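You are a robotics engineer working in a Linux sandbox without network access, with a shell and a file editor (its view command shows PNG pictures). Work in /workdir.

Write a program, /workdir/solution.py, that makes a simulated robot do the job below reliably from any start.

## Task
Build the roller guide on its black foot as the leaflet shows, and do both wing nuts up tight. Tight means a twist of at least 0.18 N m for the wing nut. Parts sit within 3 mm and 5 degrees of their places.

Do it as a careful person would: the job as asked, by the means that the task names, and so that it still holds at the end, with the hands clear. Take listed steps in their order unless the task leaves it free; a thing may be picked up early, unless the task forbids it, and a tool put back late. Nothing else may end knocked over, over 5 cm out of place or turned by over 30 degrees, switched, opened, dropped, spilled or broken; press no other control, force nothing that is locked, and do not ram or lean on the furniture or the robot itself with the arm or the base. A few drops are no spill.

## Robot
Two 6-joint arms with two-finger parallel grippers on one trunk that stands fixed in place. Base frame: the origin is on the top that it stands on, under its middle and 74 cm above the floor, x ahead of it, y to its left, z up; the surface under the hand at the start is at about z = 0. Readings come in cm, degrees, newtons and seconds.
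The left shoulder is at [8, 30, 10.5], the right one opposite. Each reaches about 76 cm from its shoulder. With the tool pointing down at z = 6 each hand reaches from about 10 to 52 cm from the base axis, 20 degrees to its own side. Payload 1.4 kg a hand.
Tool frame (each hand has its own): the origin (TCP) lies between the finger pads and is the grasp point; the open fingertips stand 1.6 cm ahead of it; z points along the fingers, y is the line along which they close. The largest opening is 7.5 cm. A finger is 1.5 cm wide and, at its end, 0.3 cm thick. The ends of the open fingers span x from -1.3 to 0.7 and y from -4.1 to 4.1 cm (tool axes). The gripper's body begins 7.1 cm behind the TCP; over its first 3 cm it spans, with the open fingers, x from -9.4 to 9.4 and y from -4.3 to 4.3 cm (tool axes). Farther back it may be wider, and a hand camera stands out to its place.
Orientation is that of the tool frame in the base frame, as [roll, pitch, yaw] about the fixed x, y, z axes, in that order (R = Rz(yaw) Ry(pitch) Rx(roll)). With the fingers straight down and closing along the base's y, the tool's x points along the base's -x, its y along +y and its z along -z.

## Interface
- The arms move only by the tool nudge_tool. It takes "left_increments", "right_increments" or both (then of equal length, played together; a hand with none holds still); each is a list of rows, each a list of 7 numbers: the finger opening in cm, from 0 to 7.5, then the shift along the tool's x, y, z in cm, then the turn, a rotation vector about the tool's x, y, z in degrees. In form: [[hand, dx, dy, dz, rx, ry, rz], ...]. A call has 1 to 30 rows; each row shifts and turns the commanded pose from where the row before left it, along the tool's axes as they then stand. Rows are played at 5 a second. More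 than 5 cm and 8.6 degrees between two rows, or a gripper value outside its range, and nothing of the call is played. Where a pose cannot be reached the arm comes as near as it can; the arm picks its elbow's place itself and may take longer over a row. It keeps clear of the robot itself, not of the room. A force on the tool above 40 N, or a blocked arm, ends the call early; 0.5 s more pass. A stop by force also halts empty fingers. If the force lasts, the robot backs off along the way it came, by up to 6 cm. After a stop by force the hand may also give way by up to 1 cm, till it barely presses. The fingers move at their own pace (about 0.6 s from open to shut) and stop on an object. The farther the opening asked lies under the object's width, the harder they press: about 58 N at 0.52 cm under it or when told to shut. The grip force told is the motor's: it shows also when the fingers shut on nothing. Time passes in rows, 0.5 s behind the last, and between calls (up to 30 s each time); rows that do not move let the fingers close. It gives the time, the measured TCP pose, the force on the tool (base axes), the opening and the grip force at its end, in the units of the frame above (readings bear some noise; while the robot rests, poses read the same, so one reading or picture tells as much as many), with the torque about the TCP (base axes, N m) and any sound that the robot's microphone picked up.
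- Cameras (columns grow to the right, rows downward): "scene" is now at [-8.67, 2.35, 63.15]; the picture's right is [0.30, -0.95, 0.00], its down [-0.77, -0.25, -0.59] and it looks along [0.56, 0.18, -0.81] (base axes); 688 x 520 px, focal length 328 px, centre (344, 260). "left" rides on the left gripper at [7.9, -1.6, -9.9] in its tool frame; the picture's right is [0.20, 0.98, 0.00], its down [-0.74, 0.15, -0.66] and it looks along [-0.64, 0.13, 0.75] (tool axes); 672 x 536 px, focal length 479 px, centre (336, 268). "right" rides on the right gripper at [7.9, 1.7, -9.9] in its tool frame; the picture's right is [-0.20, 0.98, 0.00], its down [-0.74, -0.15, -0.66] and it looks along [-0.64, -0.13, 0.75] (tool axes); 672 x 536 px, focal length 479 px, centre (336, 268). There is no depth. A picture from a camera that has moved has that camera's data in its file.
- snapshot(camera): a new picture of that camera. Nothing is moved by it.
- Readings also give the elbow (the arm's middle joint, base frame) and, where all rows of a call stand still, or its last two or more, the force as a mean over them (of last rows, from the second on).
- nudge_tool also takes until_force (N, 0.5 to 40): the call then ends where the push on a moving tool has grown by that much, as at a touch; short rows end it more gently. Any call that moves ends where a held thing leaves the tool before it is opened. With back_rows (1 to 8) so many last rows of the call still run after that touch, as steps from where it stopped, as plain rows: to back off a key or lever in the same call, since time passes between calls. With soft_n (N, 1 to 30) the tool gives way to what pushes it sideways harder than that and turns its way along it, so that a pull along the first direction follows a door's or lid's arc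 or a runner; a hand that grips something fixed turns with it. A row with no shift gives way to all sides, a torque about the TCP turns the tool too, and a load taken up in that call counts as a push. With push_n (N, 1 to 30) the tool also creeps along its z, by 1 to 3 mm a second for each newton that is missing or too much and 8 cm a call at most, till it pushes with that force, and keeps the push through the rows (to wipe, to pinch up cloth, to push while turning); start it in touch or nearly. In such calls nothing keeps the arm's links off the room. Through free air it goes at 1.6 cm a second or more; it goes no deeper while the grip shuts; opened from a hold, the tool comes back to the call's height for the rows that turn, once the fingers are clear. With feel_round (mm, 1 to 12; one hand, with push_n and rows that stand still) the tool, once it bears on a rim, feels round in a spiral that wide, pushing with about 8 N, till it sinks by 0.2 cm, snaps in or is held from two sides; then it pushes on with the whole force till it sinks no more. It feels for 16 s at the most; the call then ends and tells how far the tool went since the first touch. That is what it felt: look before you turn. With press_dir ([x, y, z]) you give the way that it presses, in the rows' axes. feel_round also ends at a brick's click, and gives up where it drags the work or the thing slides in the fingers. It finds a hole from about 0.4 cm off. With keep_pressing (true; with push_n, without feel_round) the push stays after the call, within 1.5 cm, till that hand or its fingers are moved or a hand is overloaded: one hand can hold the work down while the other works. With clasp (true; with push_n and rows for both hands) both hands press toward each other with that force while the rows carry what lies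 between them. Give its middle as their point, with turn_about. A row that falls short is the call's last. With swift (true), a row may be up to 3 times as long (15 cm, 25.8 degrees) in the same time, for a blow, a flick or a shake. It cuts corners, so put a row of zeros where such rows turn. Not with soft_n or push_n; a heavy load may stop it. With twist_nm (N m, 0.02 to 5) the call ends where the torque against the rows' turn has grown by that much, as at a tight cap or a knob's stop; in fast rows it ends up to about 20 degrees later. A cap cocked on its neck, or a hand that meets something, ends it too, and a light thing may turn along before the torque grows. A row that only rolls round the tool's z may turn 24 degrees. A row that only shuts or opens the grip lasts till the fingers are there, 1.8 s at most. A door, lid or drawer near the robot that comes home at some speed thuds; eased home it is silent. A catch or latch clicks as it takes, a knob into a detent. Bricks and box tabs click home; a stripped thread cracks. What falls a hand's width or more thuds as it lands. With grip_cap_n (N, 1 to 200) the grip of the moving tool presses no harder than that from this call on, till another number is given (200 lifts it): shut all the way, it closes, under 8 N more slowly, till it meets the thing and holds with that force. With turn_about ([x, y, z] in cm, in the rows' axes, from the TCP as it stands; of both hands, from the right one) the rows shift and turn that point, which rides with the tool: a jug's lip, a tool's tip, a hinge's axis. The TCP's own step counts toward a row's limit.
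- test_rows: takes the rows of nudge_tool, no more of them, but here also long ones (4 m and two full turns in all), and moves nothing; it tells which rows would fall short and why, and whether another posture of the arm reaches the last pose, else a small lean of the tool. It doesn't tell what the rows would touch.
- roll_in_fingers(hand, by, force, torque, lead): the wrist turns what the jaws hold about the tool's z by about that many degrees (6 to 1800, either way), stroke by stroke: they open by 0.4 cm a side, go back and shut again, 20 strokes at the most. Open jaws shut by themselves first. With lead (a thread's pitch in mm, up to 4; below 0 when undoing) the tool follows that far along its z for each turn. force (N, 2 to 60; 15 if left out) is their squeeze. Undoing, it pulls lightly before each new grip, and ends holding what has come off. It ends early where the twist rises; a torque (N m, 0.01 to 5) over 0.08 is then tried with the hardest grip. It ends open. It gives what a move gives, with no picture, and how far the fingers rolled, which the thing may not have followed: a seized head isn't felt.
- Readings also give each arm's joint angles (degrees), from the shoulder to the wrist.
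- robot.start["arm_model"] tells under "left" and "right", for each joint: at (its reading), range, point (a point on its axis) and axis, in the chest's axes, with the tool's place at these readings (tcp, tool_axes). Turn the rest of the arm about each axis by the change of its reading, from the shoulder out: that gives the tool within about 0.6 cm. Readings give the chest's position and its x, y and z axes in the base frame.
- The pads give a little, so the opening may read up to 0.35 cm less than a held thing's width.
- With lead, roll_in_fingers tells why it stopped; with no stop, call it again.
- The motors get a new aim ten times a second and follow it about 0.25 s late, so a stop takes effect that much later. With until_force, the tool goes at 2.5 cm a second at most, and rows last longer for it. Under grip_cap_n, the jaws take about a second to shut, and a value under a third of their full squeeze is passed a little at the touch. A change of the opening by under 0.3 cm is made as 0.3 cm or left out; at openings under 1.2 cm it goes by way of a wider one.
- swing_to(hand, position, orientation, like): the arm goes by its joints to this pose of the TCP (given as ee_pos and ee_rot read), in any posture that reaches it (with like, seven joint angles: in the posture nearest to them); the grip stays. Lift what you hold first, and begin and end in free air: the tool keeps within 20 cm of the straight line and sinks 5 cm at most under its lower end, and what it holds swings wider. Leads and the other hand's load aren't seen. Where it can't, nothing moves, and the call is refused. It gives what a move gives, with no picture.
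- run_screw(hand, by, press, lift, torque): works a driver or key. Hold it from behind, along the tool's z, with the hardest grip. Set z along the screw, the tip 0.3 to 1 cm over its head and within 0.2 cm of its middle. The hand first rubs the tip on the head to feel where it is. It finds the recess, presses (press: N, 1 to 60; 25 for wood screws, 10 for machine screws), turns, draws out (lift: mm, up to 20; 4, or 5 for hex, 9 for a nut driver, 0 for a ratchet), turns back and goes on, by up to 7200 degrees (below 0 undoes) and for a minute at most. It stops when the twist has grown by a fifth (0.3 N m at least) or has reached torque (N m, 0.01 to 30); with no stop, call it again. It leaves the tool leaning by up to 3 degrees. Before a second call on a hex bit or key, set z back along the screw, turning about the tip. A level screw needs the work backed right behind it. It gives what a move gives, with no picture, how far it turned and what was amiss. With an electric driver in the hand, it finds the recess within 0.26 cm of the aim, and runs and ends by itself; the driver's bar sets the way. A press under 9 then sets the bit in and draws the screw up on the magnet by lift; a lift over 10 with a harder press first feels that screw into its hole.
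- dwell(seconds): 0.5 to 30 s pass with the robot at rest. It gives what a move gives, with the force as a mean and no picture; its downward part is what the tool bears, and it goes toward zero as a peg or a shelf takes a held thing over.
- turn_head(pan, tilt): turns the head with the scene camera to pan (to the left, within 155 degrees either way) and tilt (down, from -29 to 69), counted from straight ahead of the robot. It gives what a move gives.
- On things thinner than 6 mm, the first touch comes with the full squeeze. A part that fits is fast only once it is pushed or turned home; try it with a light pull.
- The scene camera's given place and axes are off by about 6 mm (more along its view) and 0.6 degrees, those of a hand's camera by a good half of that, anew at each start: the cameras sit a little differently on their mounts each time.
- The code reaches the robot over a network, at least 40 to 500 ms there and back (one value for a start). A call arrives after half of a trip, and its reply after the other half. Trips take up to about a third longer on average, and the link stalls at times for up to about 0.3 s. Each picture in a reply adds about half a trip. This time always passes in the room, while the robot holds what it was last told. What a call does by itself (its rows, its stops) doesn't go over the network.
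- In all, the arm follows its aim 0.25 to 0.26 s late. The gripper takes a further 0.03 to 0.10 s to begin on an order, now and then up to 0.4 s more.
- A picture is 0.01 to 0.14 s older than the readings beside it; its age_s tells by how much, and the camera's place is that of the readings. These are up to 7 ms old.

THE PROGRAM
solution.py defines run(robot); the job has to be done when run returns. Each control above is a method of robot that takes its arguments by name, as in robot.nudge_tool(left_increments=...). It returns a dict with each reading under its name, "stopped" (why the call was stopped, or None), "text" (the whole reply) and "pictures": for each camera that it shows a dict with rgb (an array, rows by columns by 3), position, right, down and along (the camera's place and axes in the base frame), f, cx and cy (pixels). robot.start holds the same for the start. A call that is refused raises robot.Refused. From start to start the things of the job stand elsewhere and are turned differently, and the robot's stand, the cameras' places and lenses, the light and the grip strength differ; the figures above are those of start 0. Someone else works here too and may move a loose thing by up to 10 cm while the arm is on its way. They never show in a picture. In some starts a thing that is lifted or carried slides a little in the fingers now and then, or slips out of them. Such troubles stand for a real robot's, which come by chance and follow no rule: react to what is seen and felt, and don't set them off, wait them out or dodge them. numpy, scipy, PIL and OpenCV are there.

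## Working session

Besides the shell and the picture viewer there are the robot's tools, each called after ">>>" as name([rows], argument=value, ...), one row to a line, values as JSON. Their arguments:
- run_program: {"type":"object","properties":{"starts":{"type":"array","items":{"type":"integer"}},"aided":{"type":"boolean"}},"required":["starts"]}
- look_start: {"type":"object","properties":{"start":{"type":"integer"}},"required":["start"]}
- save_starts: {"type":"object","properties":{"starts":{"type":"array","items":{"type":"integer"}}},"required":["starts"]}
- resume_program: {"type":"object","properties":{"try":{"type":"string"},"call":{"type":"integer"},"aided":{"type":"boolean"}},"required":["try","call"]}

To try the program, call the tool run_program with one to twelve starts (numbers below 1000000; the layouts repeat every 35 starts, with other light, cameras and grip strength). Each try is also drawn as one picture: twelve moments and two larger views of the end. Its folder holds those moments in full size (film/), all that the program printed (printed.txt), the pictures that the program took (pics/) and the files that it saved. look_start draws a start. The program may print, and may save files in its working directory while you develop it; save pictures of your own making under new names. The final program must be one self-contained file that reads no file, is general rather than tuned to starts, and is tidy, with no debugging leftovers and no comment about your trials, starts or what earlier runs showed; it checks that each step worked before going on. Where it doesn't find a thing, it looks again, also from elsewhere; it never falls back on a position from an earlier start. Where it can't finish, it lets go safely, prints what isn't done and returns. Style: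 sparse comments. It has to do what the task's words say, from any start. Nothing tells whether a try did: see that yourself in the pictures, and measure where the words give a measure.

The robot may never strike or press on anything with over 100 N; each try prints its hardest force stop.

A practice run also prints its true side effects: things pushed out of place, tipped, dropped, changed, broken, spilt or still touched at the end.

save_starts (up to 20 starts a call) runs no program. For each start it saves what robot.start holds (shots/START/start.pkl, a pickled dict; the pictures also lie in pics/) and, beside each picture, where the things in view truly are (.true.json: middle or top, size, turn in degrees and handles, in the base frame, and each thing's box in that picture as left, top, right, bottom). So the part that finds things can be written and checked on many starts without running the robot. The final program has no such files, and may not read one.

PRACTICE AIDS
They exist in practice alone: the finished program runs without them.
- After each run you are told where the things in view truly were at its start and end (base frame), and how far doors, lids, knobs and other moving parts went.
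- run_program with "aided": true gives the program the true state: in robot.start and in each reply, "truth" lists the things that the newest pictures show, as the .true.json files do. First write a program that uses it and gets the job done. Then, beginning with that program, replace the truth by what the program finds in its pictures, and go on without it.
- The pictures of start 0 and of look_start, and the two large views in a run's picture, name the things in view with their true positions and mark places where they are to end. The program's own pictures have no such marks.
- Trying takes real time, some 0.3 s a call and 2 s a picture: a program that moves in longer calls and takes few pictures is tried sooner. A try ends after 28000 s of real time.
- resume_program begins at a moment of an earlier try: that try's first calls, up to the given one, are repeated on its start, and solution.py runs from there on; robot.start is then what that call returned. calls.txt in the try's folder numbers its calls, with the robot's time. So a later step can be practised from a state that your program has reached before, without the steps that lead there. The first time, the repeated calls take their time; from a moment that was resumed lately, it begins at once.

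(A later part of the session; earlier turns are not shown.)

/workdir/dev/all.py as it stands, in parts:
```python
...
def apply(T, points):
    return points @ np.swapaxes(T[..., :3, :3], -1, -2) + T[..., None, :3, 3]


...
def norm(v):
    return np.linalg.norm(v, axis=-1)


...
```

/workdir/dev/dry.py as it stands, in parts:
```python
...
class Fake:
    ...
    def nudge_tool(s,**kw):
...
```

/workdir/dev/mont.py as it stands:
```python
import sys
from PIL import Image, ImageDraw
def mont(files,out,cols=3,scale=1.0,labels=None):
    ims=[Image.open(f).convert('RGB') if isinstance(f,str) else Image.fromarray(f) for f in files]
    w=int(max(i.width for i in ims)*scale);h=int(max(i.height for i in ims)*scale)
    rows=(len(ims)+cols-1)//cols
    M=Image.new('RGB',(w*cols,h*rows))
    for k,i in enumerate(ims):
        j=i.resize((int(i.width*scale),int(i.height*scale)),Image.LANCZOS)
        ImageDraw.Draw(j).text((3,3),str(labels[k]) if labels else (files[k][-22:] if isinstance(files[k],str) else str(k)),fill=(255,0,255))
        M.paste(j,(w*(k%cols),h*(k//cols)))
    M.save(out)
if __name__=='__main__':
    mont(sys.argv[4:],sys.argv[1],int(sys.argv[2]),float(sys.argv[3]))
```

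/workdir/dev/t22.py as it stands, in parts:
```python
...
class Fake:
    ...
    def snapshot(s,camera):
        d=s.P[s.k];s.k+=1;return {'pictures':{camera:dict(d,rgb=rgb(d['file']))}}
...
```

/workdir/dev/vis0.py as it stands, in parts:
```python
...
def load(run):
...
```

>>> resume_program(try="022_start32", call=42, aided=true)

```text
start 32: the program ran to its end; ended at 102 s after 6 calls; force stops 0; side effects: none; picture: runs/024_start32/film.png
truly, at the start (base frame, cm): guide foot middle [36.9, 30.7, 3.4], turned -33.0 degrees; thrust washer middle [61.4, 38.9, 1.9], turned -136.0 degrees; bronze bush middle [61.3, 16.5, 1.4], turned 128.0 degrees; guide roller middle [52.3, 19.8, 1.3], turned 116.0 degrees; thrust washer middle [57.8, 35.4, 1.9], turned -136.0 degrees; bronze bush middle [74.4, 34.4, 1.4], turned 30.0 degrees; guide roller middle [28.5, -23.2, 1.3], turned 49.0 degrees; thrust washer middle [54.3, 31.9, 1.9], turned -136.0 degrees; bronze bush middle [48.7, 23.0, 1.4], turned 17.0 degrees; guide roller middle [25.4, 9.7, 1.3], turned 166.0 degrees; top rail middle [49.1, 7.7, 0.6], turned -129.0 degrees; spacer middle [21.9, 18.6, 1.6], turned -161.0 degrees; spacer middle [16.9, -3.1, 1.6], turned -152.0 degrees; wing nut middle [12.3, -11.0, 0.9], turned 63.0 degrees; wing nut middle [34.3, -3.2, 0.9], turned 166.0 degrees; bush board middle [59.9, 33.2, 1.0], turned -136.0 degrees
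truly, at the end (base frame, cm): guide foot middle [36.9, 30.7, 3.4], turned -33.0 degrees; steel axle middle [72.1, 26.2, 3.1], turned -149.0 degrees; bronze bush middle [61.3, 16.5, 1.4], turned 128.0 degrees; guide roller middle [52.3, 19.8, 1.3], turned 116.0 degrees; steel axle middle [68.2, 23.9, 3.1], turned -149.0 degrees; bronze bush middle [74.4, 34.4, 1.4], turned 30.0 degrees; guide roller middle [28.5, -23.2, 1.3], turned 49.0 degrees; steel axle middle [39.9, 28.8, 3.1], turned -138.0 degrees; thrust washer middle [54.3, 31.9, 1.9], turned -136.0 degrees; bronze bush middle [48.7, 23.0, 1.4], turned 17.0 degrees; guide roller middle [25.4, 9.7, 1.3], turned 166.0 degrees; top rail middle [49.1, 7.7, 0.6], turned -129.0 degrees; spacer middle [21.9, 18.6, 1.6], turned -161.0 degrees; spacer middle [16.9, -3.1, 1.6], turned -152.0 degrees; wing nut middle [12.3, -11.0, 0.9], turned 63.0 degrees; wing nut middle [34.3, -3.2, 0.9], turned 166.0 degrees
97.2 [6.1, 49.5, 0.0, 44.0, 39.0, 92.6, 5.1]
snap [54.62 22.39 13.42] [ 0.991  0.12  -0.053] 0.124 
snap [54.76 22.36 13.67] [ 0.992  0.12  -0.043] 0.125 
snap [54.87 22.32 14.05] [ 0.992  0.122 -0.038] 0.11 
101.0 [6.1, 49.9, 0.0, 42.7, 39.9, 92.6, 5.2]
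snap [54.87 22.32 14.01] [ 0.992  0.121 -0.039] 0.126
```

```bash
cd /workdir; ls runs/024_start32/pics | head -20; python dev/mont.py /tmp/m.png 2 0.8 $(ls runs/024_start32/pics/*left.png | tail -4)
```

```text
055_left.json
055_left.png
058_left.json
058_left.png
059_left.json
059_left.png
060_left.json
060_left.png
062_left.json
062_left.png
```

View /tmp/m.png

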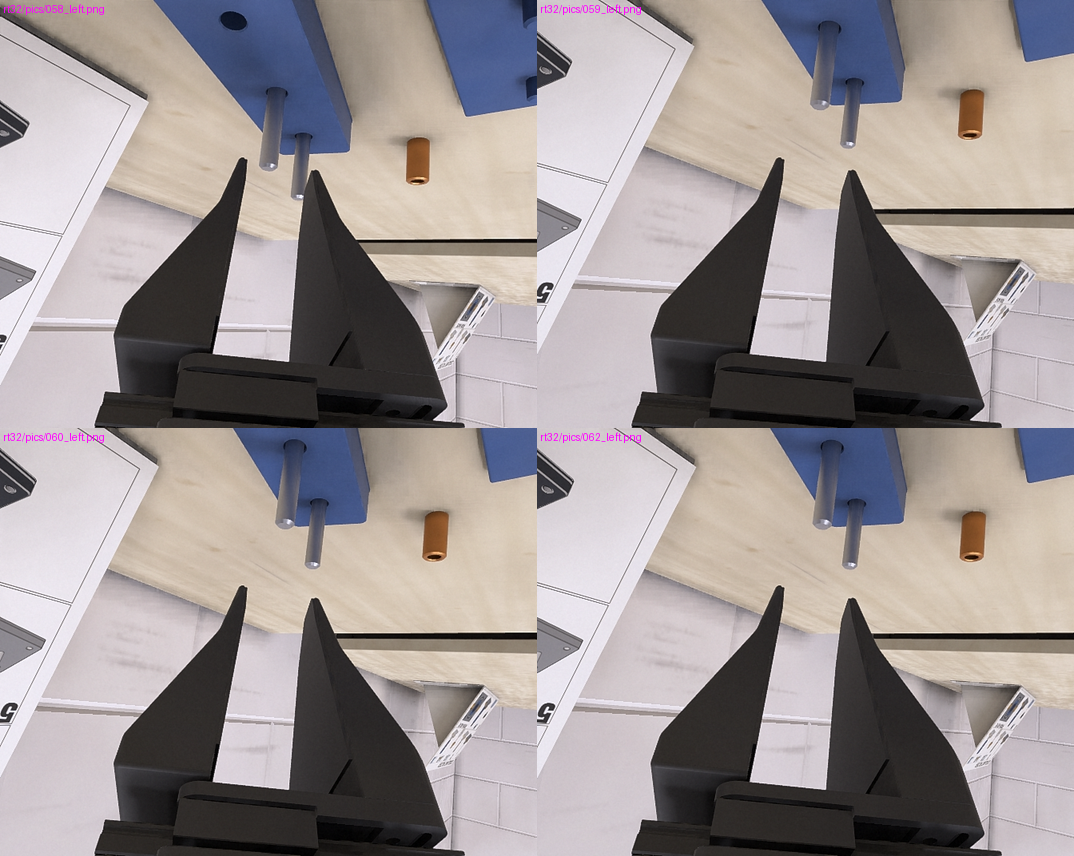

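```bash
cd /workdir; cat > solution.py <<'E'
import pickle, numpy as np, cv2
from scipy.spatial.transform import Rotation as R
def run(robot):
    L=pickle.load(open('/workdir/runs/022_start32/log.pkl','rb'))
    rows=[list(r) for r in L[43]['kw']['left_increments']]
    back=[]
    for r in rows[::-1]:
        M=R.from_rotvec(r[4:],degrees=True); back.append([r[0],*(-M.inv().apply(r[1:4])),*(-np.array(r[4:]))])
    back=np.round(back,2).tolist()
    def snap():
        p=robot.snapshot(camera='left')['pictures']['left']; im=np.asarray(p['rgb'],float)+5
        m=(im[...,0]>1.5*im[...,1])&(im[...,0]>2.5*im[...,2])&(im[...,0]>70); m[:,:400]=0; m[300:]=0
        return np.argwhere(m).mean(0)[0], np.degrees(p['along'][2]), p['position'][2]
    still=[rows[0][0],0,0,0,0,0,0]
    def halves(r): return [[r[0],*np.round(np.array(r[1:])/2,2)]]*2
    slow=rows[:-3]+sum([halves(r) for r in rows[-3:]],[])
    for name,rr,dw in (('still1',rows+[still],0),('still2',rows+[still]*2,0),('still4',rows+[still]*4,0),('dwell',rows,.5),('slow',slow,0),('slow+2',slow+[still]*2,0),('still6',rows+[still]*6,0)):
        r=robot.nudge_tool(left_increments=np.array(rr,float).tolist())
        if dw: r=robot.dwell(seconds=dw)
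        a=snap(); b=snap(); r2=robot.dwell(seconds=1.5); c=snap()
        print(name,np.round(np.subtract(a,c),2),np.round(np.subtract(b,c),2),np.subtract(r['left_joint angles'],r2['left_joint angles']).round(1))
        robot.nudge_tool(left_increments=back)
E
```

```text
(no output)
```

>>> resume_program(try="022_start32", call=42, aided=true)

```text
start 32: the program ran to its end; ended at 176 s after 43 calls; force stops 0; side effects: none; picture: runs/025_start32/film.png
truly, at the start (base frame, cm): guide foot middle [36.9, 30.7, 3.4], turned -33.0 degrees; thrust washer middle [61.4, 38.9, 1.9], turned -136.0 degrees; bronze bush middle [61.3, 16.5, 1.4], turned 128.0 degrees; guide roller middle [52.3, 19.8, 1.3], turned 116.0 degrees; thrust washer middle [57.8, 35.4, 1.9], turned -136.0 degrees; bronze bush middle [74.4, 34.4, 1.4], turned 30.0 degrees; guide roller middle [28.5, -23.2, 1.3], turned 49.0 degrees; thrust washer middle [54.3, 31.9, 1.9], turned -136.0 degrees; bronze bush middle [48.7, 23.0, 1.4], turned 17.0 degrees; guide roller middle [25.4, 9.7, 1.3], turned 166.0 degrees; top rail middle [49.1, 7.7, 0.6], turned -129.0 degrees; spacer middle [21.9, 18.6, 1.6], turned -161.0 degrees; spacer middle [16.9, -3.1, 1.6], turned -152.0 degrees; wing nut middle [12.3, -11.0, 0.9], turned 63.0 degrees; wing nut middle [34.3, -3.2, 0.9], turned 166.0 degrees; bush board middle [59.9, 33.2, 1.0], turned -136.0 degrees
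truly, at the end (base frame, cm): guide foot middle [36.9, 30.7, 3.4], turned -33.0 degrees; steel axle middle [72.1, 26.2, 3.1], turned -149.0 degrees; bronze bush middle [61.3, 16.5, 1.4], turned 128.0 degrees; guide roller middle [52.3, 19.8, 1.3], turned 116.0 degrees; steel axle middle [68.2, 23.9, 3.1], turned -149.0 degrees; bronze bush middle [74.4, 34.4, 1.4], turned 30.0 degrees; guide roller middle [28.5, -23.2, 1.3], turned 49.0 degrees; steel axle middle [39.9, 28.8, 3.1], turned -138.0 degrees; thrust washer middle [54.3, 31.9, 1.9], turned -136.0 degrees; bronze bush middle [48.7, 23.0, 1.4], turned 17.0 degrees; guide roller middle [25.4, 9.7, 1.3], turned 166.0 degrees; top rail middle [49.1, 7.7, 0.6], turned -129.0 degrees; spacer middle [21.9, 18.6, 1.6], turned -161.0 degrees; spacer middle [16.9, -3.1, 1.6], turned -152.0 degrees; wing nut middle [12.3, -11.0, 0.9], turned 63.0 degrees; wing nut middle [34.3, -3.2, 0.9], turned 166.0 degrees
still1 [58.95 -0.72 -0.52] [ 7.19 -0.32 -0.28] [ 0.  -0.3  0.   1.1 -0.6  0.  -0.1]
still2 [36.49 -0.5  -0.25] [ 0.7  -0.04 -0.02] [0.  0.  0.  0.5 0.  0.  0. ]
still4 [ 0.81 -0.06 -0.03] [ 0.5  -0.05 -0.02] [-0.1  0.   0.   0.6 -0.2  0.   0. ]
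dwell [ 1.5  -0.07 -0.03] [ 1.15 -0.06 -0.03] [0.  0.  0.  0.1 0.  0.  0. ]
slow [ 0.79 -0.06 -0.02] [ 0.67 -0.05 -0.02] [ 0.   0.   0.  -0.1  0.   0.   0. ]
slow+2 [ 0.92 -0.06 -0.03] [ 0.82 -0.05 -0.03] [-0.1 -0.1  0.   1.2  0.   0.   0. ]
still6 [ 1.14 -0.06 -0.03] [ 1.22 -0.05 -0.03] [ 0.   0.   0.   0.1  0.  -0.1  0. ]
```

```bash
cd /workdir
grep -n "plan rail" runs/022_start4/say.txt | head -3; awk '/plan rail/{f=1} f' runs/022_start4/say.txt | grep -v "see \(stand\|board\|tray\|leaflet\|nut\|spacer\|bush\|roller\)" | head -60 | cut -c1-150; for s in 2 9 28 3 17 21 15 10 33 0; do echo == $s; grep -A12 "plan rail" runs/022_start$s/say.txt | grep -E "at grasp|shut|in hand" | head -3; done; grep -h "DRIFT" runs/022_start*/say.txt | grep -v "foot\|stand\|board\|tray" | awk '{print $4}' | sort | uniq -c
```

```text
464:362  537 plan rail [47.173 10.888  0.595] left cost 0.9 tilt nan goal [30.681 24.605  4.838]
475:383  569 plan rail [47.399 10.968  0.6  ] left cost 1.7 tilt 0 goal [30.688 24.617  4.839]
362  537 plan rail [47.173 10.888  0.595] left cost 0.9 tilt nan goal [30.681 24.605  4.838]
364  541    see rail 0.82/1444/0.9 [-0.   0.1 -0.   0.  -0.   0. ] 
364  541 replan left cost 0.9 tilt 0 goal [30.684 24.609  4.838]
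366  543    see rail 0.75/1927/4.1 [-0.  -0.2 -0.   0.  -0.   0. ] 
366  543 at grasp [-1.335 -1.574 -2.007]
368  545    see rail 0.76/1921/3.4 [ 0.1 -0.1 -0.   0.  -0.   0. ] 
368  545 at grasp [ 0.36  -0.409 -0.627]
369  547 shut 3.07 [-2.53  1.1   2.19]
370  549 STOP stopped in row 5 (left hand): the held thing left the tool; the commanded pose is now the 
370  549 SETBACK the left arm was stopped: stopped in row 5 (left hand): the held thing left the tool; the commanded pose is now the measured one
383  569 survey lea(64,22)3.0 foo(31,25)3.0 bus(27,24)3.0 bus(31,25)3.0 rol(34,25)3.0 rol(31,25)3.0 spa(24,24)3.0 rol(27,24)3.0 bus(34,25)3.0 was(27,2
383  569 plan rail [47.399 10.968  0.6  ] left cost 1.7 tilt 0 goal [30.688 24.617  4.839]
386  585    see rail 0.84/1392/1.0 [ 1.5  5.  -0.   0.  -0.  -0.6] 
386  585 replan left cost 0.9 tilt 0 goal [30.715 24.61   4.839]
388  587    see rail 0.78/1960/1.3 [ 0.1 -0.1  0.   0.   0.1 -0. ] 
388  587 at grasp [-0.369 -2.932  1.877]
390  589    see rail 0.76/1922/3.4 [ 0.3 -0.2 -0.   0.  -0.   0. ] 
390  589 at grasp [-1.17   0.041 -1.618]
391  591 shut 3.07 [-0.7  -0.22  2.17]
393  592    see rail 0.85/1603/0.9 [ 0.4 -0.3 -0.4 -0.2  0.3  0. ] 
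393  592 in hand [ 1.474 -0.237 -1.847 -0.039  0.144  0.005]
394  598 STOP stopped in row 19 (left hand): the held thing left the tool; the commanded pose is now the
394  598 SETBACK the left arm was stopped: stopped in row 19 (left hand): the held thing left the tool; the commanded pose is now the measured one
403  612 survey lea(64,22)3.0 foo(31,25)3.0 bus(27,24)3.0 bus(31,25)3.0 rol(34,25)3.0 rol(31,25)3.0 spa(24,24)3.0 rol(27,24)3.0 bus(34,25)3.0 was(27,2
403  612 plan nut [ 42.611 -28.324   0.85 ] none
405  622 SETBACK no rail where one was expected
405  622 plan nut [58.651 -1.058  0.85 ] none
407  625    see axle 0.56/90/1.1 [0. 0. 0. 0. 0. 0.] 
407  625 SETBACK no rail where one was expected
407  625 SETBACK no rail was seen
417  644 survey lea(64,22)3.0 foo(31,25)3.0 bus(27,24)3.0 bus(31,25)3.0 rol(34,25)3.0 rol(31,25)3.0 spa(24,24)3.0 rol(27,24)3.0 bus(34,25)3.0 was(27,2
417  644 SETBACK no rail was seen
417  644 cpu 83.28
== 2
466  707 at grasp [ 4.128 -0.351  1.156]
468  709 at grasp [0.391 0.378 0.109]
469  711 shut 3.72 [-0.74 -0.7   2.13]
== 9
346  577 at grasp [ 1.212 -0.076  0.395]
347  579 shut 3.06 [0.16 0.08 3.04]
349  581 in hand [ 1.157  0.63   0.508 -0.028 -0.022  0.674]
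== 28
419  759 at grasp [ 3.129 -0.789  0.991]
436  801 at grasp [ 0.662 -2.034  0.852]
437  803 shut 3.06 [0.06 0.65 4.5 ]
== 3
404  674 at grasp [ 3.891 -1.005 -0.141]
406  677 at grasp [-0.918  1.544  0.174]
407  678 shut 3.08 [ 0.52 -1.07  1.62]
== 17
328  524 at grasp [ 3.37   0.532 -0.358]
== 21
== 15
== 10
376  596 at grasp [ 0.942 -1.352  1.05 ]
377  598 shut 3.06 [-0.13 -0.16  1.28]
388  614 at grasp [ 0.186  0.209 -0.579]
== 33
== 0
     17 axle
     18 bush
     14 nut
      8 rail
      7 roller
      7 spacer
     43 washer
```

```bash
cd /workdir; python - <<'E'
import pickle
L=pickle.load(open('runs/022_start4/log.pkl','rb'))
for n in (369,370,391,392,394):
    d=L[n]; print(n,d['text'][:900].replace('\n',' | ')); print(len(d['kw']['left_increments']), d['kw']['left_increments'][:7]); print([ (t['centre'],t['tilt']) for t in d.get('truth',[]) if 'rail' in t['name']])
for s in (2,9,28,4,0,3,10,15,17,21,32,33):
    L=pickle.load(open(f'runs/022_start{s}/log.pkl','rb'))
    g=[d['left_grasp_force'] for d in L if d.get('left_grasp_force',0)>1]
    print(s,max(g or [0]),sum('held thing left' in str(d.get('stopped')) for d in L))
E
ls runs/022_start4; cat runs/022_start4/printed.txt | tail -5
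```

```text
369 time: 546.8 | left_ee_pos: [46.16, 10.35, 2.49] | left_ee_rot: [176.7, 1.4, 87.9] | left_contact_force: [-3.0, 0.6, 1.4] | left_mean force: [-2.53, 1.1, 2.19] | left_wrist_torque: [-0.07, 0.08, -0.06] | left_width: 3.07 | left_grasp_force: 50.1 | left_joint angles: [31.2, 43.4, 0.0, 67.5, 65.6, 90.4, -60.9] | left_elbow: [23.2, 19.61, 29.71] | right_ee_pos: [-8.43, -61.32, 21.21] | right_ee_rot: [179.7, 20.5, 65.2] | right_contact_force: [0.4, 0.9, -0.5] | right_mean force: [0.36, 1.24, -0.55] | right_wrist_torque: [0.03, -0.04, 0.06] | right_width: 4.58 | right_grasp_force: 0.1 | right_joint angles: [-114.9, 9.9, 0.0, 73.6, 76.0, 89.7, -0.1] | right_elbow: [3.19, -35.91, 36.49] | left joints allow a turn about the tool's z of: [50.0, -180.0] | chest position: [0.0, 0.0, 10.51] | chest axes: [[1.0, 0.0, 0.0], [0.0, 1.0, 0.0], [0.0, 0.0, 1.0]] | head pan, tilt: [-45.0, 55.0]
1 [[0.0, -0.0, -0.0, 0.0, -0.0, 0.0, 0.0]]
[([46.0, 11.4, 0.6], 0)]
370 time: 548.6 | left_ee_pos: [46.17, 10.37, 6.15] | left_ee_rot: [176.8, 1.3, 87.9] | left_contact_force: [0.2, 0.0, 0.0] | left_wrist_torque: [-0.01, -0.01, 0.02] | left_width: 0.0 | left_grasp_force: 39.3 | left_joint angles: [31.1, 42.9, 0.0, 59.9, 73.7, 90.4, -61.0] | left_elbow: [23.1, 19.68, 29.79] | right_ee_pos: [-8.41, -61.31, 21.22] | right_ee_rot: [179.6, 20.5, 65.2] | right_contact_force: [0.4, -0.2, -0.3] | right_wrist_torque: [-0.03, 0.02, 0.03] | right_width: 4.58 | right_grasp_force: 0.0 | right_joint angles: [-114.9, 9.9, 0.0, 73.6, 76.0, 89.6, -0.2] | right_elbow: [3.19, -35.91, 36.49] | left joints allow a turn about the tool's z of: [50.0, -180.0] | chest position: [0.0, 0.0, 10.51] | chest axes: [[1.0, 0.0, 0.0], [0.0, 1.0, 0.0], [0.0, 0.0, 1.0]] | head pan, tilt: [-45.0, 55.0] | stopped in row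 5 (left hand): the held thing left the tool; the commanded pose is now the measured one
5 [[0.0, -0.15, 0.24, -2.05, -1.1, -0.64, -0.24], [0.0, 0.01, 0.09, -1.3, -0.13, -0.05, 0.01], [0.0, 0.02, 0.07, -1.2, -0.01, 0.01, -0.0], [0.0, -0.0, 0.03, -0.71, 0.01, 0.01, -0.0], [0.0, -0.01, -0.02, -0.17, 0.16, 0.08, -0.01]]
[([45.7, 11.6, 0.6], 0)]
391 time: 591.0 | left_ee_pos: [45.89, 10.44, 2.65] | left_ee_rot: [176.7, 1.5, 88.1] | left_contact_force: [0.0, -0.7, 2.1] | left_mean force: [-0.7, -0.22, 2.17] | left_wrist_torque: [-0.02, -0.02, 0.01] | left_width: 3.07 | left_grasp_force: 50.6 | left_joint angles: [31.2, 42.6, 0.0, 68.4, 65.4, 90.3, -60.7] | left_elbow: [23.0, 19.7, 29.9] | right_ee_pos: [-8.42, -61.31, 21.21] | right_ee_rot: [179.7, 20.4, 65.2] | right_contact_force: [-0.7, -0.5, 0.0] | right_mean force: [-0.17, 0.05, 0.07] | right_wrist_torque: [0.02, -0.01, -0.02] | right_width: 4.58 | right_grasp_force: 0.1 | right_joint angles: [-114.9, 9.9, 0.0, 73.6, 76.0, 89.6, -0.1] | right_elbow: [3.19, -35.91, 36.49] | left joints allow a turn about the tool's z of: [50.0, -180.0] | chest position: [0.0, 0.0, 10.51] | chest axes: [[1.0, 0.0, 0.0], [0.0, 1.0, 0.0], [0.0, 0.0, 1.0]] | head pan, tilt: [-75.0, 66.0]
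1 [[0.0, 0.0, -0.0, -0.0, 0.0, 0.0, -0.0]]
[([45.7, 11.6, 0.6], 0)]
392 time: 592.5 | left_ee_pos: [45.76, 10.57, 6.21] | left_ee_rot: [177.2, 1.2, 88.1] | left_contact_force: [-5.8, 1.0, -3.8] | left_wrist_torque: [-0.03, -0.1, 0.0] | left_width: 3.07 | left_grasp_force: 50.1 | left_joint angles: [31.1, 42.2, 0.0, 60.9, 73.8, 90.3, -60.7] | left_elbow: [22.9, 19.78, 30.01] | right_ee_pos: [-8.42, -61.31, 21.21] | right_ee_rot: [179.7, 20.4, 65.2] | right_contact_force: [0.1, -0.3, 0.3] | right_wrist_torque: [0.03, -0.01, 0.01] | right_width: 4.58 | right_grasp_force: 0.1 | right_joint angles: [-114.9, 9.9, 0.0, 73.6, 76.0, 89.6, -0.1] | right_elbow: [3.19, -35.91, 36.49] | left joints allow a turn about the tool's z of: [50.0, -180.0] | chest position: [0.0, 0.0, 10.51] | chest axes: [[1.0, 0.0, 0.0], [0.0, 1.0, 0.0], [0.0, 0.0, 1.0]] | head pan, tilt: [-75.0, 66.0]
5 [[0.0, -0.28, 0.22, -2.0, -1.14, -0.66, -0.16], [0.0, 0.0, 0.09, -1.29, -0.13, -0.05, 0.0], [0.0, 0.02, 0.07, -1.2, -0.01, 0.01, 0.0], [0.0, 0.0, 0.03, -0.72, 0.0, 0.01, 0.0], [0.0, -0.01, -0.01, -0.18, 0.14, 0.06, -0.0]]
[([45.7, 11.6, 4.1], 1)]
394 time: 597.8 | left_ee_pos: [29.52, 24.76, 10.72] | left_ee_rot: [-179.7, 2.7, -173.0] | left_contact_force: [-0.9, 0.0, -0.1] | left_wrist_torque: [-0.02, -0.03, 0.01] | left_width: 0.0 | left_grasp_force: 39.0 | left_joint angles: [9.8, 0.0, 0.0, 108.2, 69.1, 90.5, 16.8] | left_elbow: [7.99, 29.7, 36.91] | right_ee_pos: [-8.42, -61.31, 21.21] | right_ee_rot: [179.7, 20.4, 65.2] | right_contact_force: [0.9, 0.2, 0.8] | right_wrist_torque: [-0.02, 0.01, -0.01] | right_width: 4.58 | right_grasp_force: 0.0 | right_joint angles: [-114.9, 9.9, 0.0, 73.6, 76.0, 89.6, -0.1] | right_elbow: [3.19, -35.91, 36.49] | left joints allow a turn about the tool's z of: [140.0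, -100.0] | chest position: [0.0, 0.0, 10.51] | chest axes: [[1.0, 0.0, 0.0], [0.0, 1.0, 0.0], [0.0, 0.0, 1.0]] | head pan, tilt: [-75.0, 66.0] | stopped in row 19 (left hand): the held thing left the tool; the commanded pose is now the measured one
19 [[0.0, -0.1, -0.03, -1.1, -1.51, -0.9, 0.01], [0.0, -0.05, 0.24, -3.21, -3.73, -2.09, -0.48], [0.0, 1.46, -0.52, -1.41, -1.33, -0.4, -6.58], [0.0, 1.47, -0.67, -0.74, -0.26, 0.27, -6.67], [0.0, 1.5, -0.61, -0.69, -0.23, 0.28, -6.66], [0.0, 1.5, -0.52, -0.63, -0.22, 0.23, -6.66], [0.0, 1.51, -0.43, -0.58, -0.23, 0.21, -6.66]]
[([28.7, 29.8, 1.5], 136)]
2 60.9 0
9 56.8 0
28 51.9 0
4 50.8 2
0 58.8 0
3 59.6 0
10 60.8 0
15 53.6 0
17 54.8 0
21 52.7 0
32 59.5 0
33 53.6 0
calls.txt
film
film.png
log.pkl
pics
printed.txt
say.txt
solution.py
state044.pkl
state063.pkl
state081.pkl
state099.pkl
state117.pkl
state138.pkl
state157.pkl
state176.pkl
state194.pkl
state212.pkl
state230.pkl
state322.pkl
state345.pkl
state362.pkl
solution.py:2131: RuntimeWarning: invalid value encountered in arccos
  return ['none'] if not t else [t.arm.name, 'cost %.1f tilt %.0f' % (t.cost, np.arccos(-t.grasp[2, 2]) / DEG), 'goal', t.goal[:3, 3]]
Gave up: no rail was seen
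Not done: fit a rail, fit a nut, fit a nut
417  644 cpu 83.28
```

```bash
cd /workdir; for s in 2 9 28 3 10; do echo == $s; awk '/plan rail/{f=1} /plan nut/{if(f&&g)exit} /TRUE rail/{g=1} f' runs/022_start$s/say.txt | grep -E "see rail|shut|in hand|SETB|sunk|TRUE" | head -22 | cut -c1-120; done
```

```text
== 2
464  704    see rail 0.79/1130/1.9 [-0.2  0.4  0.  -0.1  0.  -0.1] 
466  707    see rail 0.72/1579/1.6 [-0.1  0.   0.  -0.   0.  -0. ] 
468  709    see rail 0.74/1538/2.2 [ 0.   0.1  0.  -0.   0.   0. ] 
469  711 shut 3.72 [-0.74 -0.7   2.13]
471  712    see rail 0.78/1763/1.8 [ 0.8 -0.5  0.4 -2.4 -0.6 -0. ] 
471  712 in hand [ 0.937 -0.439  0.283 -2.252 -0.909 -0.096]
473  717    see rail 0.77/1768/0.8 [ 0. -0. -0. -0. -0. -0.] 
475  718    see rail 0.77/1756/0.4 [-0.2  0.3  0.8  0.3 -0.4 -0.4] DRIFT 0.12
481  730 sunk [-0.6  0.2 57.1  0.5 -1.3] [-1.1  0.4 -0.6]
483  731    see rail 0.74/1673/0.8 [-0.  0. -0.  0.  0.  0.] 
486  735    see rail 0.75/1311/3.4 [-1.4  0.1  0.3 -1.  -0.   0.2] 
486  735 TRUE rail [-0.1  -0.01  5.4 ] tilt 0 yaw -96.0 foot [38.6, 12.3] 84.00
== 9
344  574    see rail 0.82/1378/2.4 [-0.3  0.   0.  -0.  -0.   0.4] 
346  577    see rail 0.79/1812/5.1 [0.  0.1 0.  0.  0.  0.1] 
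347  579 shut 3.06 [0.16 0.08 3.04]
349  581    see rail 0.89/1491/0.8 [-0.3  0.7 -0.2  0.2 -0.   0.2] 
349  581 in hand [ 1.157  0.63   0.508 -0.028 -0.022  0.674]
351  587    see rail 0.89/1491/1.0 [ 0.  0. -0. -0. -0.  0.] 
353  589    see rail 0.88/1491/0.5 [-0.  0.  0. -0.  0.  0.] 
362  608 sunk [ 1.4  3.5 56.1  0.4 -1.9] [-1.6 -3.1 -2.7]
364  609    see rail 0.83/1436/1.0 [-0.   0.   0.  -0.1 -0.   0. ] 
367  613    see rail 0.82/1492/0.8 [-0.  -0.   0.  -0.1 -0.  -0. ] 
376  631 sunk [ 0.3  3.5 57.4 -0.1 -1.8] [-1.9 -2.5 -1.3]
378  633    see rail 0.83/1399/0.7 [-0.  0.  0. -0.  0. -0.] 
381  638    see rail 0.84/1568/2.1 [-0.5 -0.2  0.3  0.4  0.5 -0.1] 
381  638 TRUE rail [0.  0.  5.4] tilt 0 yaw -37.0 foot [27.7, 2.5] 144.00
== 28
403  728    see rail 0.83/1041/2.1 [ 3.8 10.7  0.  -0.   0.   1.8] 
405  731    see rail 0.78/1609/4.9 [-2.7 -2.  -0.   0.   0.  -5.3] 
407  734    see rail 0.88/1286/1.3 [ 0.4 -4.6  0.   0.  -0.   0. ] DRIFT 1.20
409  737    see rail 0.90/1229/2.7 [ 1.1  0.8 -0.   0.   0.   2.5] 
411  743    see rail 0.79/1231/5.0 [-2.3  3.6 -0.  -0.  -0.   3.3] 
413  746    see rail 0.88/1420/1.8 [ 0.3  0.1  0.  -0.  -0.   0.2] 
415  748    see rail 0.81/1394/1.1 [-0.1  0.2 -0.   0.   0.   0. ] 
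417  752    see rail 0.78/1127/2.1 [-0.6  0.4  0.  -0.   0.   0.5] 
419  759    see rail 0.81/1735/2.3 [ 0.5  0.   0.   0.  -0.   0.1] 
421  762    see rail 0.74/1608/1.3 [ 0.1  0.   0.  -0.   0.   0.1] 
422  764 shut 3.06 [0.1  0.37 3.49]
424  766    see rail 0.79/1460/0.5 [-0.1 -0.3  0.2  0.5  0.2  0.1] 
424  766 in hand [-1.082 -0.299 -1.112  0.539  0.169  0.146]
426  771    see rail 0.76/1389/1.3 [ 0.  -0.  -0.  -0.2 -0.  -0. ] 
434  797    see rail 0.87/1300/0.9 [ 0.5 -1.4  0.   0.  -0.  -0.9] 
436  801    see rail 0.78/1860/2.0 [ 0.2  0.   0.   0.  -0.   0.1] 
437  803 shut 3.06 [0.06 0.65 4.5 ]
439  805    see rail 0.79/1547/2.6 [-2.5 -0.2  0.4  0.3  0.2 -0.5] 
439  805 in hand [-2.136 -0.231  0.099  0.391  0.346 -0.464]
441  810    see rail 0.77/1548/1.1 [ 0.1  0.   0.1  0.2 -0.1  0. ] 
443  813    see rail 0.80/1570/0.9 [ 1.   0.1  1.   0.5 -0.1  0.1] DRIFT 0.12
449  826 sunk [ 1.   0.1 56.1 -0.7 -0.9] [ 4.  -0.4 -0.4]
== 3
402  672    see rail 0.82/1374/1.8 [-1.6  3.8 -0.  -0.   0.   2.3] 
404  674    see rail 0.80/1782/1.2 [ 1.1  2.  -0.  -0.  -0.   0.3] DRIFT 0.25
406  677    see rail 0.81/1717/1.6 [ 0.1  0.1  0.  -0.  -0.   0. ] 
407  678 shut 3.08 [ 0.52 -1.07  1.62]
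409  680    see rail 0.82/1446/1.6 [ 1.2 -0.6 -0.4 -0.9 -0.2  0.1] 
409  680 in hand [-0.743 -0.536 -0.186 -0.814 -0.254  0.065]
411  684    see rail 0.82/1494/0.7 [-0.7  0.3  0.9  0.4  0.6 -0.1] DRIFT 0.12
413  686    see rail 0.82/1496/1.1 [-0.1 -0.   0.1 -0.2  0.  -0. ] 
417  694 sunk [ 0.2 -0.6 56.9  1.5  0.1] [-0.2  0.4 -0.6]
419  695    see rail 0.84/1665/0.2 [ 0.  -0.   0.2 -0.8 -1.1 -0.1] DRIFT 0.12
422  699    see rail 0.80/1319/1.5 [-0.4  0.3  0.2  0.1  0.4 -0.1] 
422  699 TRUE rail [-0.05  0.09  5.4 ] tilt 0 yaw -117.0 foot [15.4, 9.0] -117.00
426  703    see rail 0.80/1670/2.6 [-0.1 -0.   0.  -0.5 -0.1 -0. ] 
427  705 shut 3.72 [-0.35 -2.54  1.61]
432  710    see rail 0.78/1613/4.7 [ 0.1 -0.1  0.2 -0.  -0.   0.1] 
432  710 TRUE rail [ 0.  -0.   5.4] tilt 0 yaw -105.0 foot [16.4, 9.1] -106.00
== 10
374  592    see rail 0.83/1320/1.9 [ 0.5  0.1 -0.   0.  -0.  -0. ] 
376  596    see rail 0.82/1967/4.7 [ 0.  -0.2 -0.   0.   0.   0. ] 
377  598 shut 3.06 [-0.13 -0.16  1.28]
379  599    see rail 0.83/1584/1.1 [-0.5 -0.2  0.5 -0.7  0.1  0.2] 
379  599 in hand [-2.963 -0.108  2.636 -0.266  0.705  0.231]
381  604    see rail 0.84/1583/1.1 [-0.  -0.   0.  -0.2 -0.  -0. ] 
386  611    see rail 0.86/1367/1.9 [-0.3 -2.7 -0.   0.  -0.  -0.2] 
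388  614    see rail 0.81/1679/2.8 [ 0.2  0.2 -0.  -0.   0.  -0. ] 
389  616 shut 3.06 [ 0.02 -0.37  2.62]
391  617    see rail 0.85/1639/1.0 [-0.3  0.2 -0.3  1.5  0.3  0.1] 
391  617 in hand [-1.134  0.211 -0.724  1.356  0.397 -0.049]
393  621    see rail 0.84/1615/2.0 [ 0.2 -0.1  0.2 -0.4 -0.1 -0. ] 
395  623    see rail 0.84/1454/1.2 [ 0.1 -0.   0.1 -0.1 -0.1 -0. ] 
400  633 sunk [ 1.1  1.6 59.2 -1.  -0.6] [ 0.  -0.5 -0.7]
402  634    see rail 0.84/1362/1.2 [ 0.  -0.   0.  -0.1  0.  -0. ] 
405  638    see rail 0.86/1299/1.4 [ 0.6  0.3  0.  -0.1 -0.2 -0.1] 
405  638 TRUE rail [ 0.08 -0.06  5.4 ] tilt 0 yaw -146.0 foot [19.6, 10.4] -146.00
```

```bash
cd /workdir; cat > dev/t51.py <<'E'
import pickle,sys,numpy as np,glob
for run in sorted(glob.glob('/workdir/runs/%s_start*'%sys.argv[1])):
    L=pickle.load(open(run+'/log.pkl','rb')); known={}; out=[]; hands=[]
    for d in L:
        for h in('left','right'):
            if h+'_ee_pos' in d: hands.append(np.array(d[h+'_ee_pos']))
        for t in d.get('truth') or []:
            c=np.array(t['centre']); K=known.setdefault(t['name'],[])
            if not K or min(np.linalg.norm(k-c) for k in K)>1.0:
                near=min(np.linalg.norm(h-c) for h in hands[-8:])
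                lim={'guide foot':1,'top rail':1,'spacer':2,'wing nut':2}.get(t['name'],3 if t['name'][:5] in('steel','thrus','bronz','guide') else 1)
                if len(K)>=lim and near>6: out.append('%d:%s%s from %s'%(d['n'],t['name'],c.round().tolist(),min(K,key=lambda k:np.linalg.norm(k-c)).round().tolist()))
                K.append(c)
    print(run[-10:],*out[:5],sep=' | ')
E
python dev/t51.py 022 | cut -c1-420; python dev/t51.py 021 | cut -c1-420
```

```text
022_start0
22_start10 | 559:wing nut[25.0, 14.0, 7.0] from [23.0, 1.0, 1.0]
22_start15
22_start17 | 357:guide roller[15.0, 6.0, 3.0] from [13.0, 6.0, 3.0] | 357:steel axle[15.0, 6.0, 3.0] from [13.0, 6.0, 3.0] | 357:bronze bush[15.0, 6.0, 3.0] from [13.0, 6.0, 3.0] | 357:spacer[14.0, 16.0, 3.0] from [12.0, 16.0, 3.0] | 357:spacer[16.0, 3.0, 3.0] from [14.0, 4.0, 3.0]
022_start2 | 782:top rail[38.0, 13.0, 5.0] from [39.0, 12.0, 6.0]
22_start21
22_start28 | 460:thrust washer[42.0, 15.0, 2.0] from [42.0, 19.0, 2.0] | 460:spacer[43.0, 12.0, 3.0] from [46.0, 19.0, 3.0] | 460:spacer[41.0, 25.0, 3.0] from [46.0, 19.0, 3.0] | 767:guide roller[42.0, 22.0, 3.0] from [41.0, 22.0, 3.0] | 767:spacer[42.0, 25.0, 3.0] from [41.0, 25.0, 3.0]
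022_start3 | 208:guide roller[32.0, 10.0, 1.0] from [34.0, 14.0, 1.0] | 209:guide roller[31.0, 8.0, 1.0] from [32.0, 10.0, 1.0] | 210:guide roller[30.0, 5.0, 1.0] from [31.0, 8.0, 1.0] | 428:steel axle[15.0, 6.0, 3.0] from [14.0, 6.0, 3.0] | 428:bronze bush[15.0, 6.0, 3.0] from [14.0, 6.0, 3.0]
22_start32 | 66:collet chuck[-50.0, -54.0, 7.0] from [-47.0, -61.0, 7.0] | 66:collet chuck[-52.0, -66.0, 7.0] from [-47.0, -61.0, 7.0]
22_start33
022_start4 | 394:top rail[29.0, 30.0, 2.0] from [46.0, 12.0, 4.0]
022_start9 | 713:guide roller[30.0, -0.0, 3.0] from [31.0, 0.0, 3.0] | 713:steel axle[30.0, -0.0, 3.0] from [31.0, 0.0, 3.0] | 713:thrust washer[30.0, -0.0, 2.0] from [31.0, 0.0, 2.0] | 713:bronze bush[30.0, -0.0, 3.0] from [31.0, 0.0, 3.0] | 713:top rail[27.0, 2.0, 5.0] from [28.0, 2.0, 6.0]
21_start15 | 445:spacer[37.0, 42.0, 1.0] from [42.0, 31.0, 2.0]
021_start2
021_start9 | 984:top rail[36.0, -48.0, 1.0] from [35.0, -43.0, 1.0] | 985:top rail[36.0, -49.0, 1.0] from [36.0, -48.0, 1.0]
```

```bash
cd /workdir; for s in 0 21; do echo == $s; grep -vE "see (stand|board|tray|leaflet|nut|spacer|roller|axle|rail|foot)" runs/022_start$s/say.txt | awk '/plan bush/{f=1} f' | grep -E "plan|SETB|sunk|TRUE|in hand|shut|STOP|set down" | cut -c1-150 | tail -28; done
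```

```text
== 0
== 21
157  256 plan bush [16.483 38.021  1.4  ] left cost 0.7 tilt 5 goal [19.469 18.927  4.007]
160  264 replan left cost 0.7 tilt 5 goal [19.465 18.913  4.008]
163  269 shut 1.27 [0.09 0.96 0.95]
165  270 in hand [ 0.835  2.821  1.77   2.078 -0.721 -0.028]
175  290 sunk [ 1.  -0.1 51.1 -2.6 -1.6] [ 0.  -0.7  1.8]
180  295 TRUE bush [-3.6   0.03  3.3 ] tilt 0 yaw -154.0 foot [18.9, 22.6] 92.00
180  295 plan bush [35.707 29.317  2.2  ] left cost 0.9 tilt 0 goal [19.328 22.509  4.006]
182  299 replan left cost 0.9 tilt 0 goal [19.36  22.488  4.006]
185  303 shut 1.27 [ 1.55 -0.03  2.41]
187  305 in hand [ 1.191 -1.056  0.84  -0.21  -0.786  0.056]
194  316 sunk [ 0.3  1.4 50.6 -1.7 -3.4] [-0.1 -0.1 -0.1]
199  321 TRUE bush [0.  0.  3.3] tilt 0 yaw -86.0 foot [18.9, 22.6] 92.00
199  321 plan bush [41.641 29.72   0.7  ] none
201  332 replan none
201  332 SETBACK no way to take the bush
201  332 plan bush [41.763 29.694  0.7  ] none
203  353 replan none
203  353 SETBACK no way to take the bush
203  353 plan bush [41.754 29.685  0.7  ] none
205  372 replan none
205  372 SETBACK no way to take the bush
205  372 SETBACK no bush was seen
214  397 plan bush [41.423 29.645  0.7  ] left cost 13.4 tilt 50 goal [19.261 26.026  4.005]
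216  410 replan left cost 12.4 tilt 50 goal [19.281 26.03   4.004]
219  415 shut 1.25 [-0.44  0.4   1.72]
221  416 in hand [-0.879 -0.096 -0.751 -0.2   -0.338 -0.089]
224  425 SETBACK the left arm was stopped: left hand out of reach, approached as far as the arm can
230  438 SETBACK the left arm was stopped: left hand out of reach, approached as far as the arm can
```

```bash
cd /workdir; for s in 0 3 33; do echo == $s; grep -E "plan|SETB|sunk|TRUE|in hand|shut|STOP|set down|at grasp" runs/022_start$s/say.txt | cut -c1-130 > /tmp/a$s.txt; done; tail -32 /tmp/a0.txt; echo; grep -n -B6 -A3 "SETB" /tmp/a3.txt | head -40
```

```text
== 0
== 3
== 33
121  246 TRUE washer [-3.68  0.    1.8 ] tilt 0 yaw -60.0 foot [40.3, 23.3] -135.00
121  246 plan washer [53.693 38.308  1.854] left cost 2.0 tilt 10 goal [39.896 22.903  4.402]
123  251 replan left cost 1.9 tilt 10 goal [39.916 22.881  4.402]
125  255 replan left cost 1.9 tilt 10 goal [39.9   22.902  4.402]
127  259 at grasp [ 2.084 -0.511  4.027]
129  262 at grasp [ 0.349 -0.036  1.19 ]
130  264 shut 2.22 [4.99 1.03 1.55]
132  266 in hand [-0.029 -0.164  1.877 -4.024 -0.555 -0.036]
139  280 sunk [-0.8  0.3 55.2 -0.7  0.4] [-0.5  0.6  4.6]
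145  291 sunk [-1.5  0.4 54.7 -0.4  0.6] [-3.3  0.9  2.2]
152  303 sunk [-2.4  2.5 55.  -0.3  0.9] [-1.8  0.   3.5]
159  315 sunk [ 1.  -0.9 54.8 -1.   1.3] [-2.6  1.6  2.4]
168  331 sunk [-0.6  0.  54.8 -0.4  1.2] [-2.9  0.9  2.3]
178  349 sunk [ 0.8  2.8 54.9 -1.   0.3] [0.  0.1 3.5]
181  354 SETBACK the washer did not go on
187  363 sunk [ 0.1 -0.3 55.  -0.5  0.6] [-1.5  0.4  3. ]
197  381 sunk [-0.5 -0.3 55.  -0.2  0.4] [-1.8  0.2  2.9]
201  389 sunk [-2.6  2.6 54.6 -0.5  1.1] [-2.9  1.1  2.1]
210  405 sunk [ 1.2 -0.4 55.  -1.5  1.4] [-1.7 -0.5  2.4]
214  412 sunk [-0.  -2.1 54.6 -0.3  1.2] [-1.8  0.2  2.7]
221  424 sunk [-0.2  1.4 54.9 -0.4  0.2] [-2.   1.3  2. ]
224  428 SETBACK the washer did not go on
232  442 sunk [-0.1  1.  54.6 -0.4  0.7] [-2.   0.3  2.5]
239  454 sunk [ 0.3  0.7 54.8 -0.6  0.7] [-2.1  0.9  1.8]
248  471 sunk [-2.2  1.6 55.1 -0.6  0.4] [-2.3  0.5  3.8]
254  482 sunk [ 1.5 -1.4 54.6 -0.9  1.1] [-1.5  0.7  2.7]
261  494 sunk [-1.   0.1 55.2 -0.2  1.2] [-3.  -0.4  2.6]
265  500 sunk [ 1.   1.1 54.3 -0.7  0.5] [-1.6  0.1  3.2]
268  505 SETBACK the washer did not go on
269  507 SETBACK no room to set the washer down
269  507 SETBACK no room to set the washer down
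269  507 SETBACK no room to set the washer down

71-215  371 at grasp [ 0.84  -0.332 -1.967]
72-216  372 shut 3.08 [-0.52  0.6   2.38]
73-218  374 in hand [ 1.017 -0.441 -2.071  0.081 -0.278  0.5  ]
74-225  387 sunk [ 1.5  0.6 40.4 -3.2 -2.7] [-1.1 -0.3  2.6]
75-230  392 TRUE roller [-3.62  0.06  3.2 ] tilt 0 yaw -121.0 foot [15.4, 9.0] -117.00
76-230  392 plan roller [34.567 14.364  1.299] left cost 0.2 tilt 5 goal [16.337  9.654  3.414]
77:232  396 SETBACK no roller where one was expected
78-233  398 plan roller [ 22.418 -14.935   1.3  ] left cost 0.5 tilt 15 goal [16.337  9.654  3.414]
79-235  402 replan left cost 0.5 tilt 10 goal [16.4    9.521  3.418]
80-237  405 at grasp [ 1.123  0.208 -2.665]
--
82-241  409 at grasp [-0.269  0.311 -2.286]
83-242  411 shut 3.08 [ 1.16 -1.87  2.37]
84-244  413 in hand [ 0.398 -0.297 -1.293 -0.227  0.104 -0.01 ]
85-252  427 sunk [-1.  -0.9 46.5 -2.4 -2.7] [-1.   2.7  6.8]
86-256  434 sunk [ 1.7  0.9 40.4 -3.2 -3.6] [-1.7  0.6  1.2]
87-261  439 TRUE roller [0.04 0.13 3.2 ] tilt 0 yaw -98.0 foot [15.4, 9.0] -117.00
88:261  439 SETBACK no roller was seen
89-271  459 plan roller [27.691 12.32   1.3  ] left cost 1.2 tilt 5 goal [18.025 12.681  3.427]
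90-273  474 replan left cost 0.4 tilt 5 goal [17.984 12.637  3.428]
91-275  476 at grasp [ 1.471 -2.738  0.676]
--
111-347  589 sunk [-0.5 -0.2 66.9  0.2 -0.2] [-0.7 -3.3  2.7]
112-353  599 sunk [ 0.  -0.  66.6  0.5 -0.1] [-0.1 -4.6  1.1]
113-360  610 sunk [ 1.9  0.7 65.7  0.1 -0. ] [0.9 1.  3.2]
114-367  622 sunk [-1.9 -0.3 66.5  0.6  0.4] [ 0.8 -2.8  2.9]
115-371  627 sunk [-0.3  0.4 66.8  0.7  0.1] [1.3 5.9 6.9]
116-375  633 sunk [ 1.2 -0.4 65.7  0.5  0.6] [-1.  -3.4  0. ]
117:375  633 SETBACK the spacer did not go on
118-384  646 sunk [-0.4  0.4 66.1  0.6  0.4] [-0.5 -4.7  1.4]
119-389  653 sunk [-0.1 -0.2 66.3  0.8  0.4] [0.2 1.3 3.1]
120-395  663 sunk [ 1.6  1.5 60.4  0.7  0.2] [-0.7 -2.5 -1.2]
--
133-432  710 plan nut [15.804 -8.567  0.85 ] right cost 2.4 tilt 0 goal [15.536  3.158  6.116]
134-434  714 replan right cost 2.4 tilt nan goal [15.535  3.154  6.109]
135-436  718 at grasp [ 1.983 -0.871  1.732]
136-438  720 at grasp [ 1.156 -0.625  0.765]
137-439  722 shut 1.25 [-0.04  0.58  0.89]
138-441  723 in hand [-1.32   0.378  5.373  0.481 -6.088  0.933]
139:441  723 SETBACK no room to set the nut down
```

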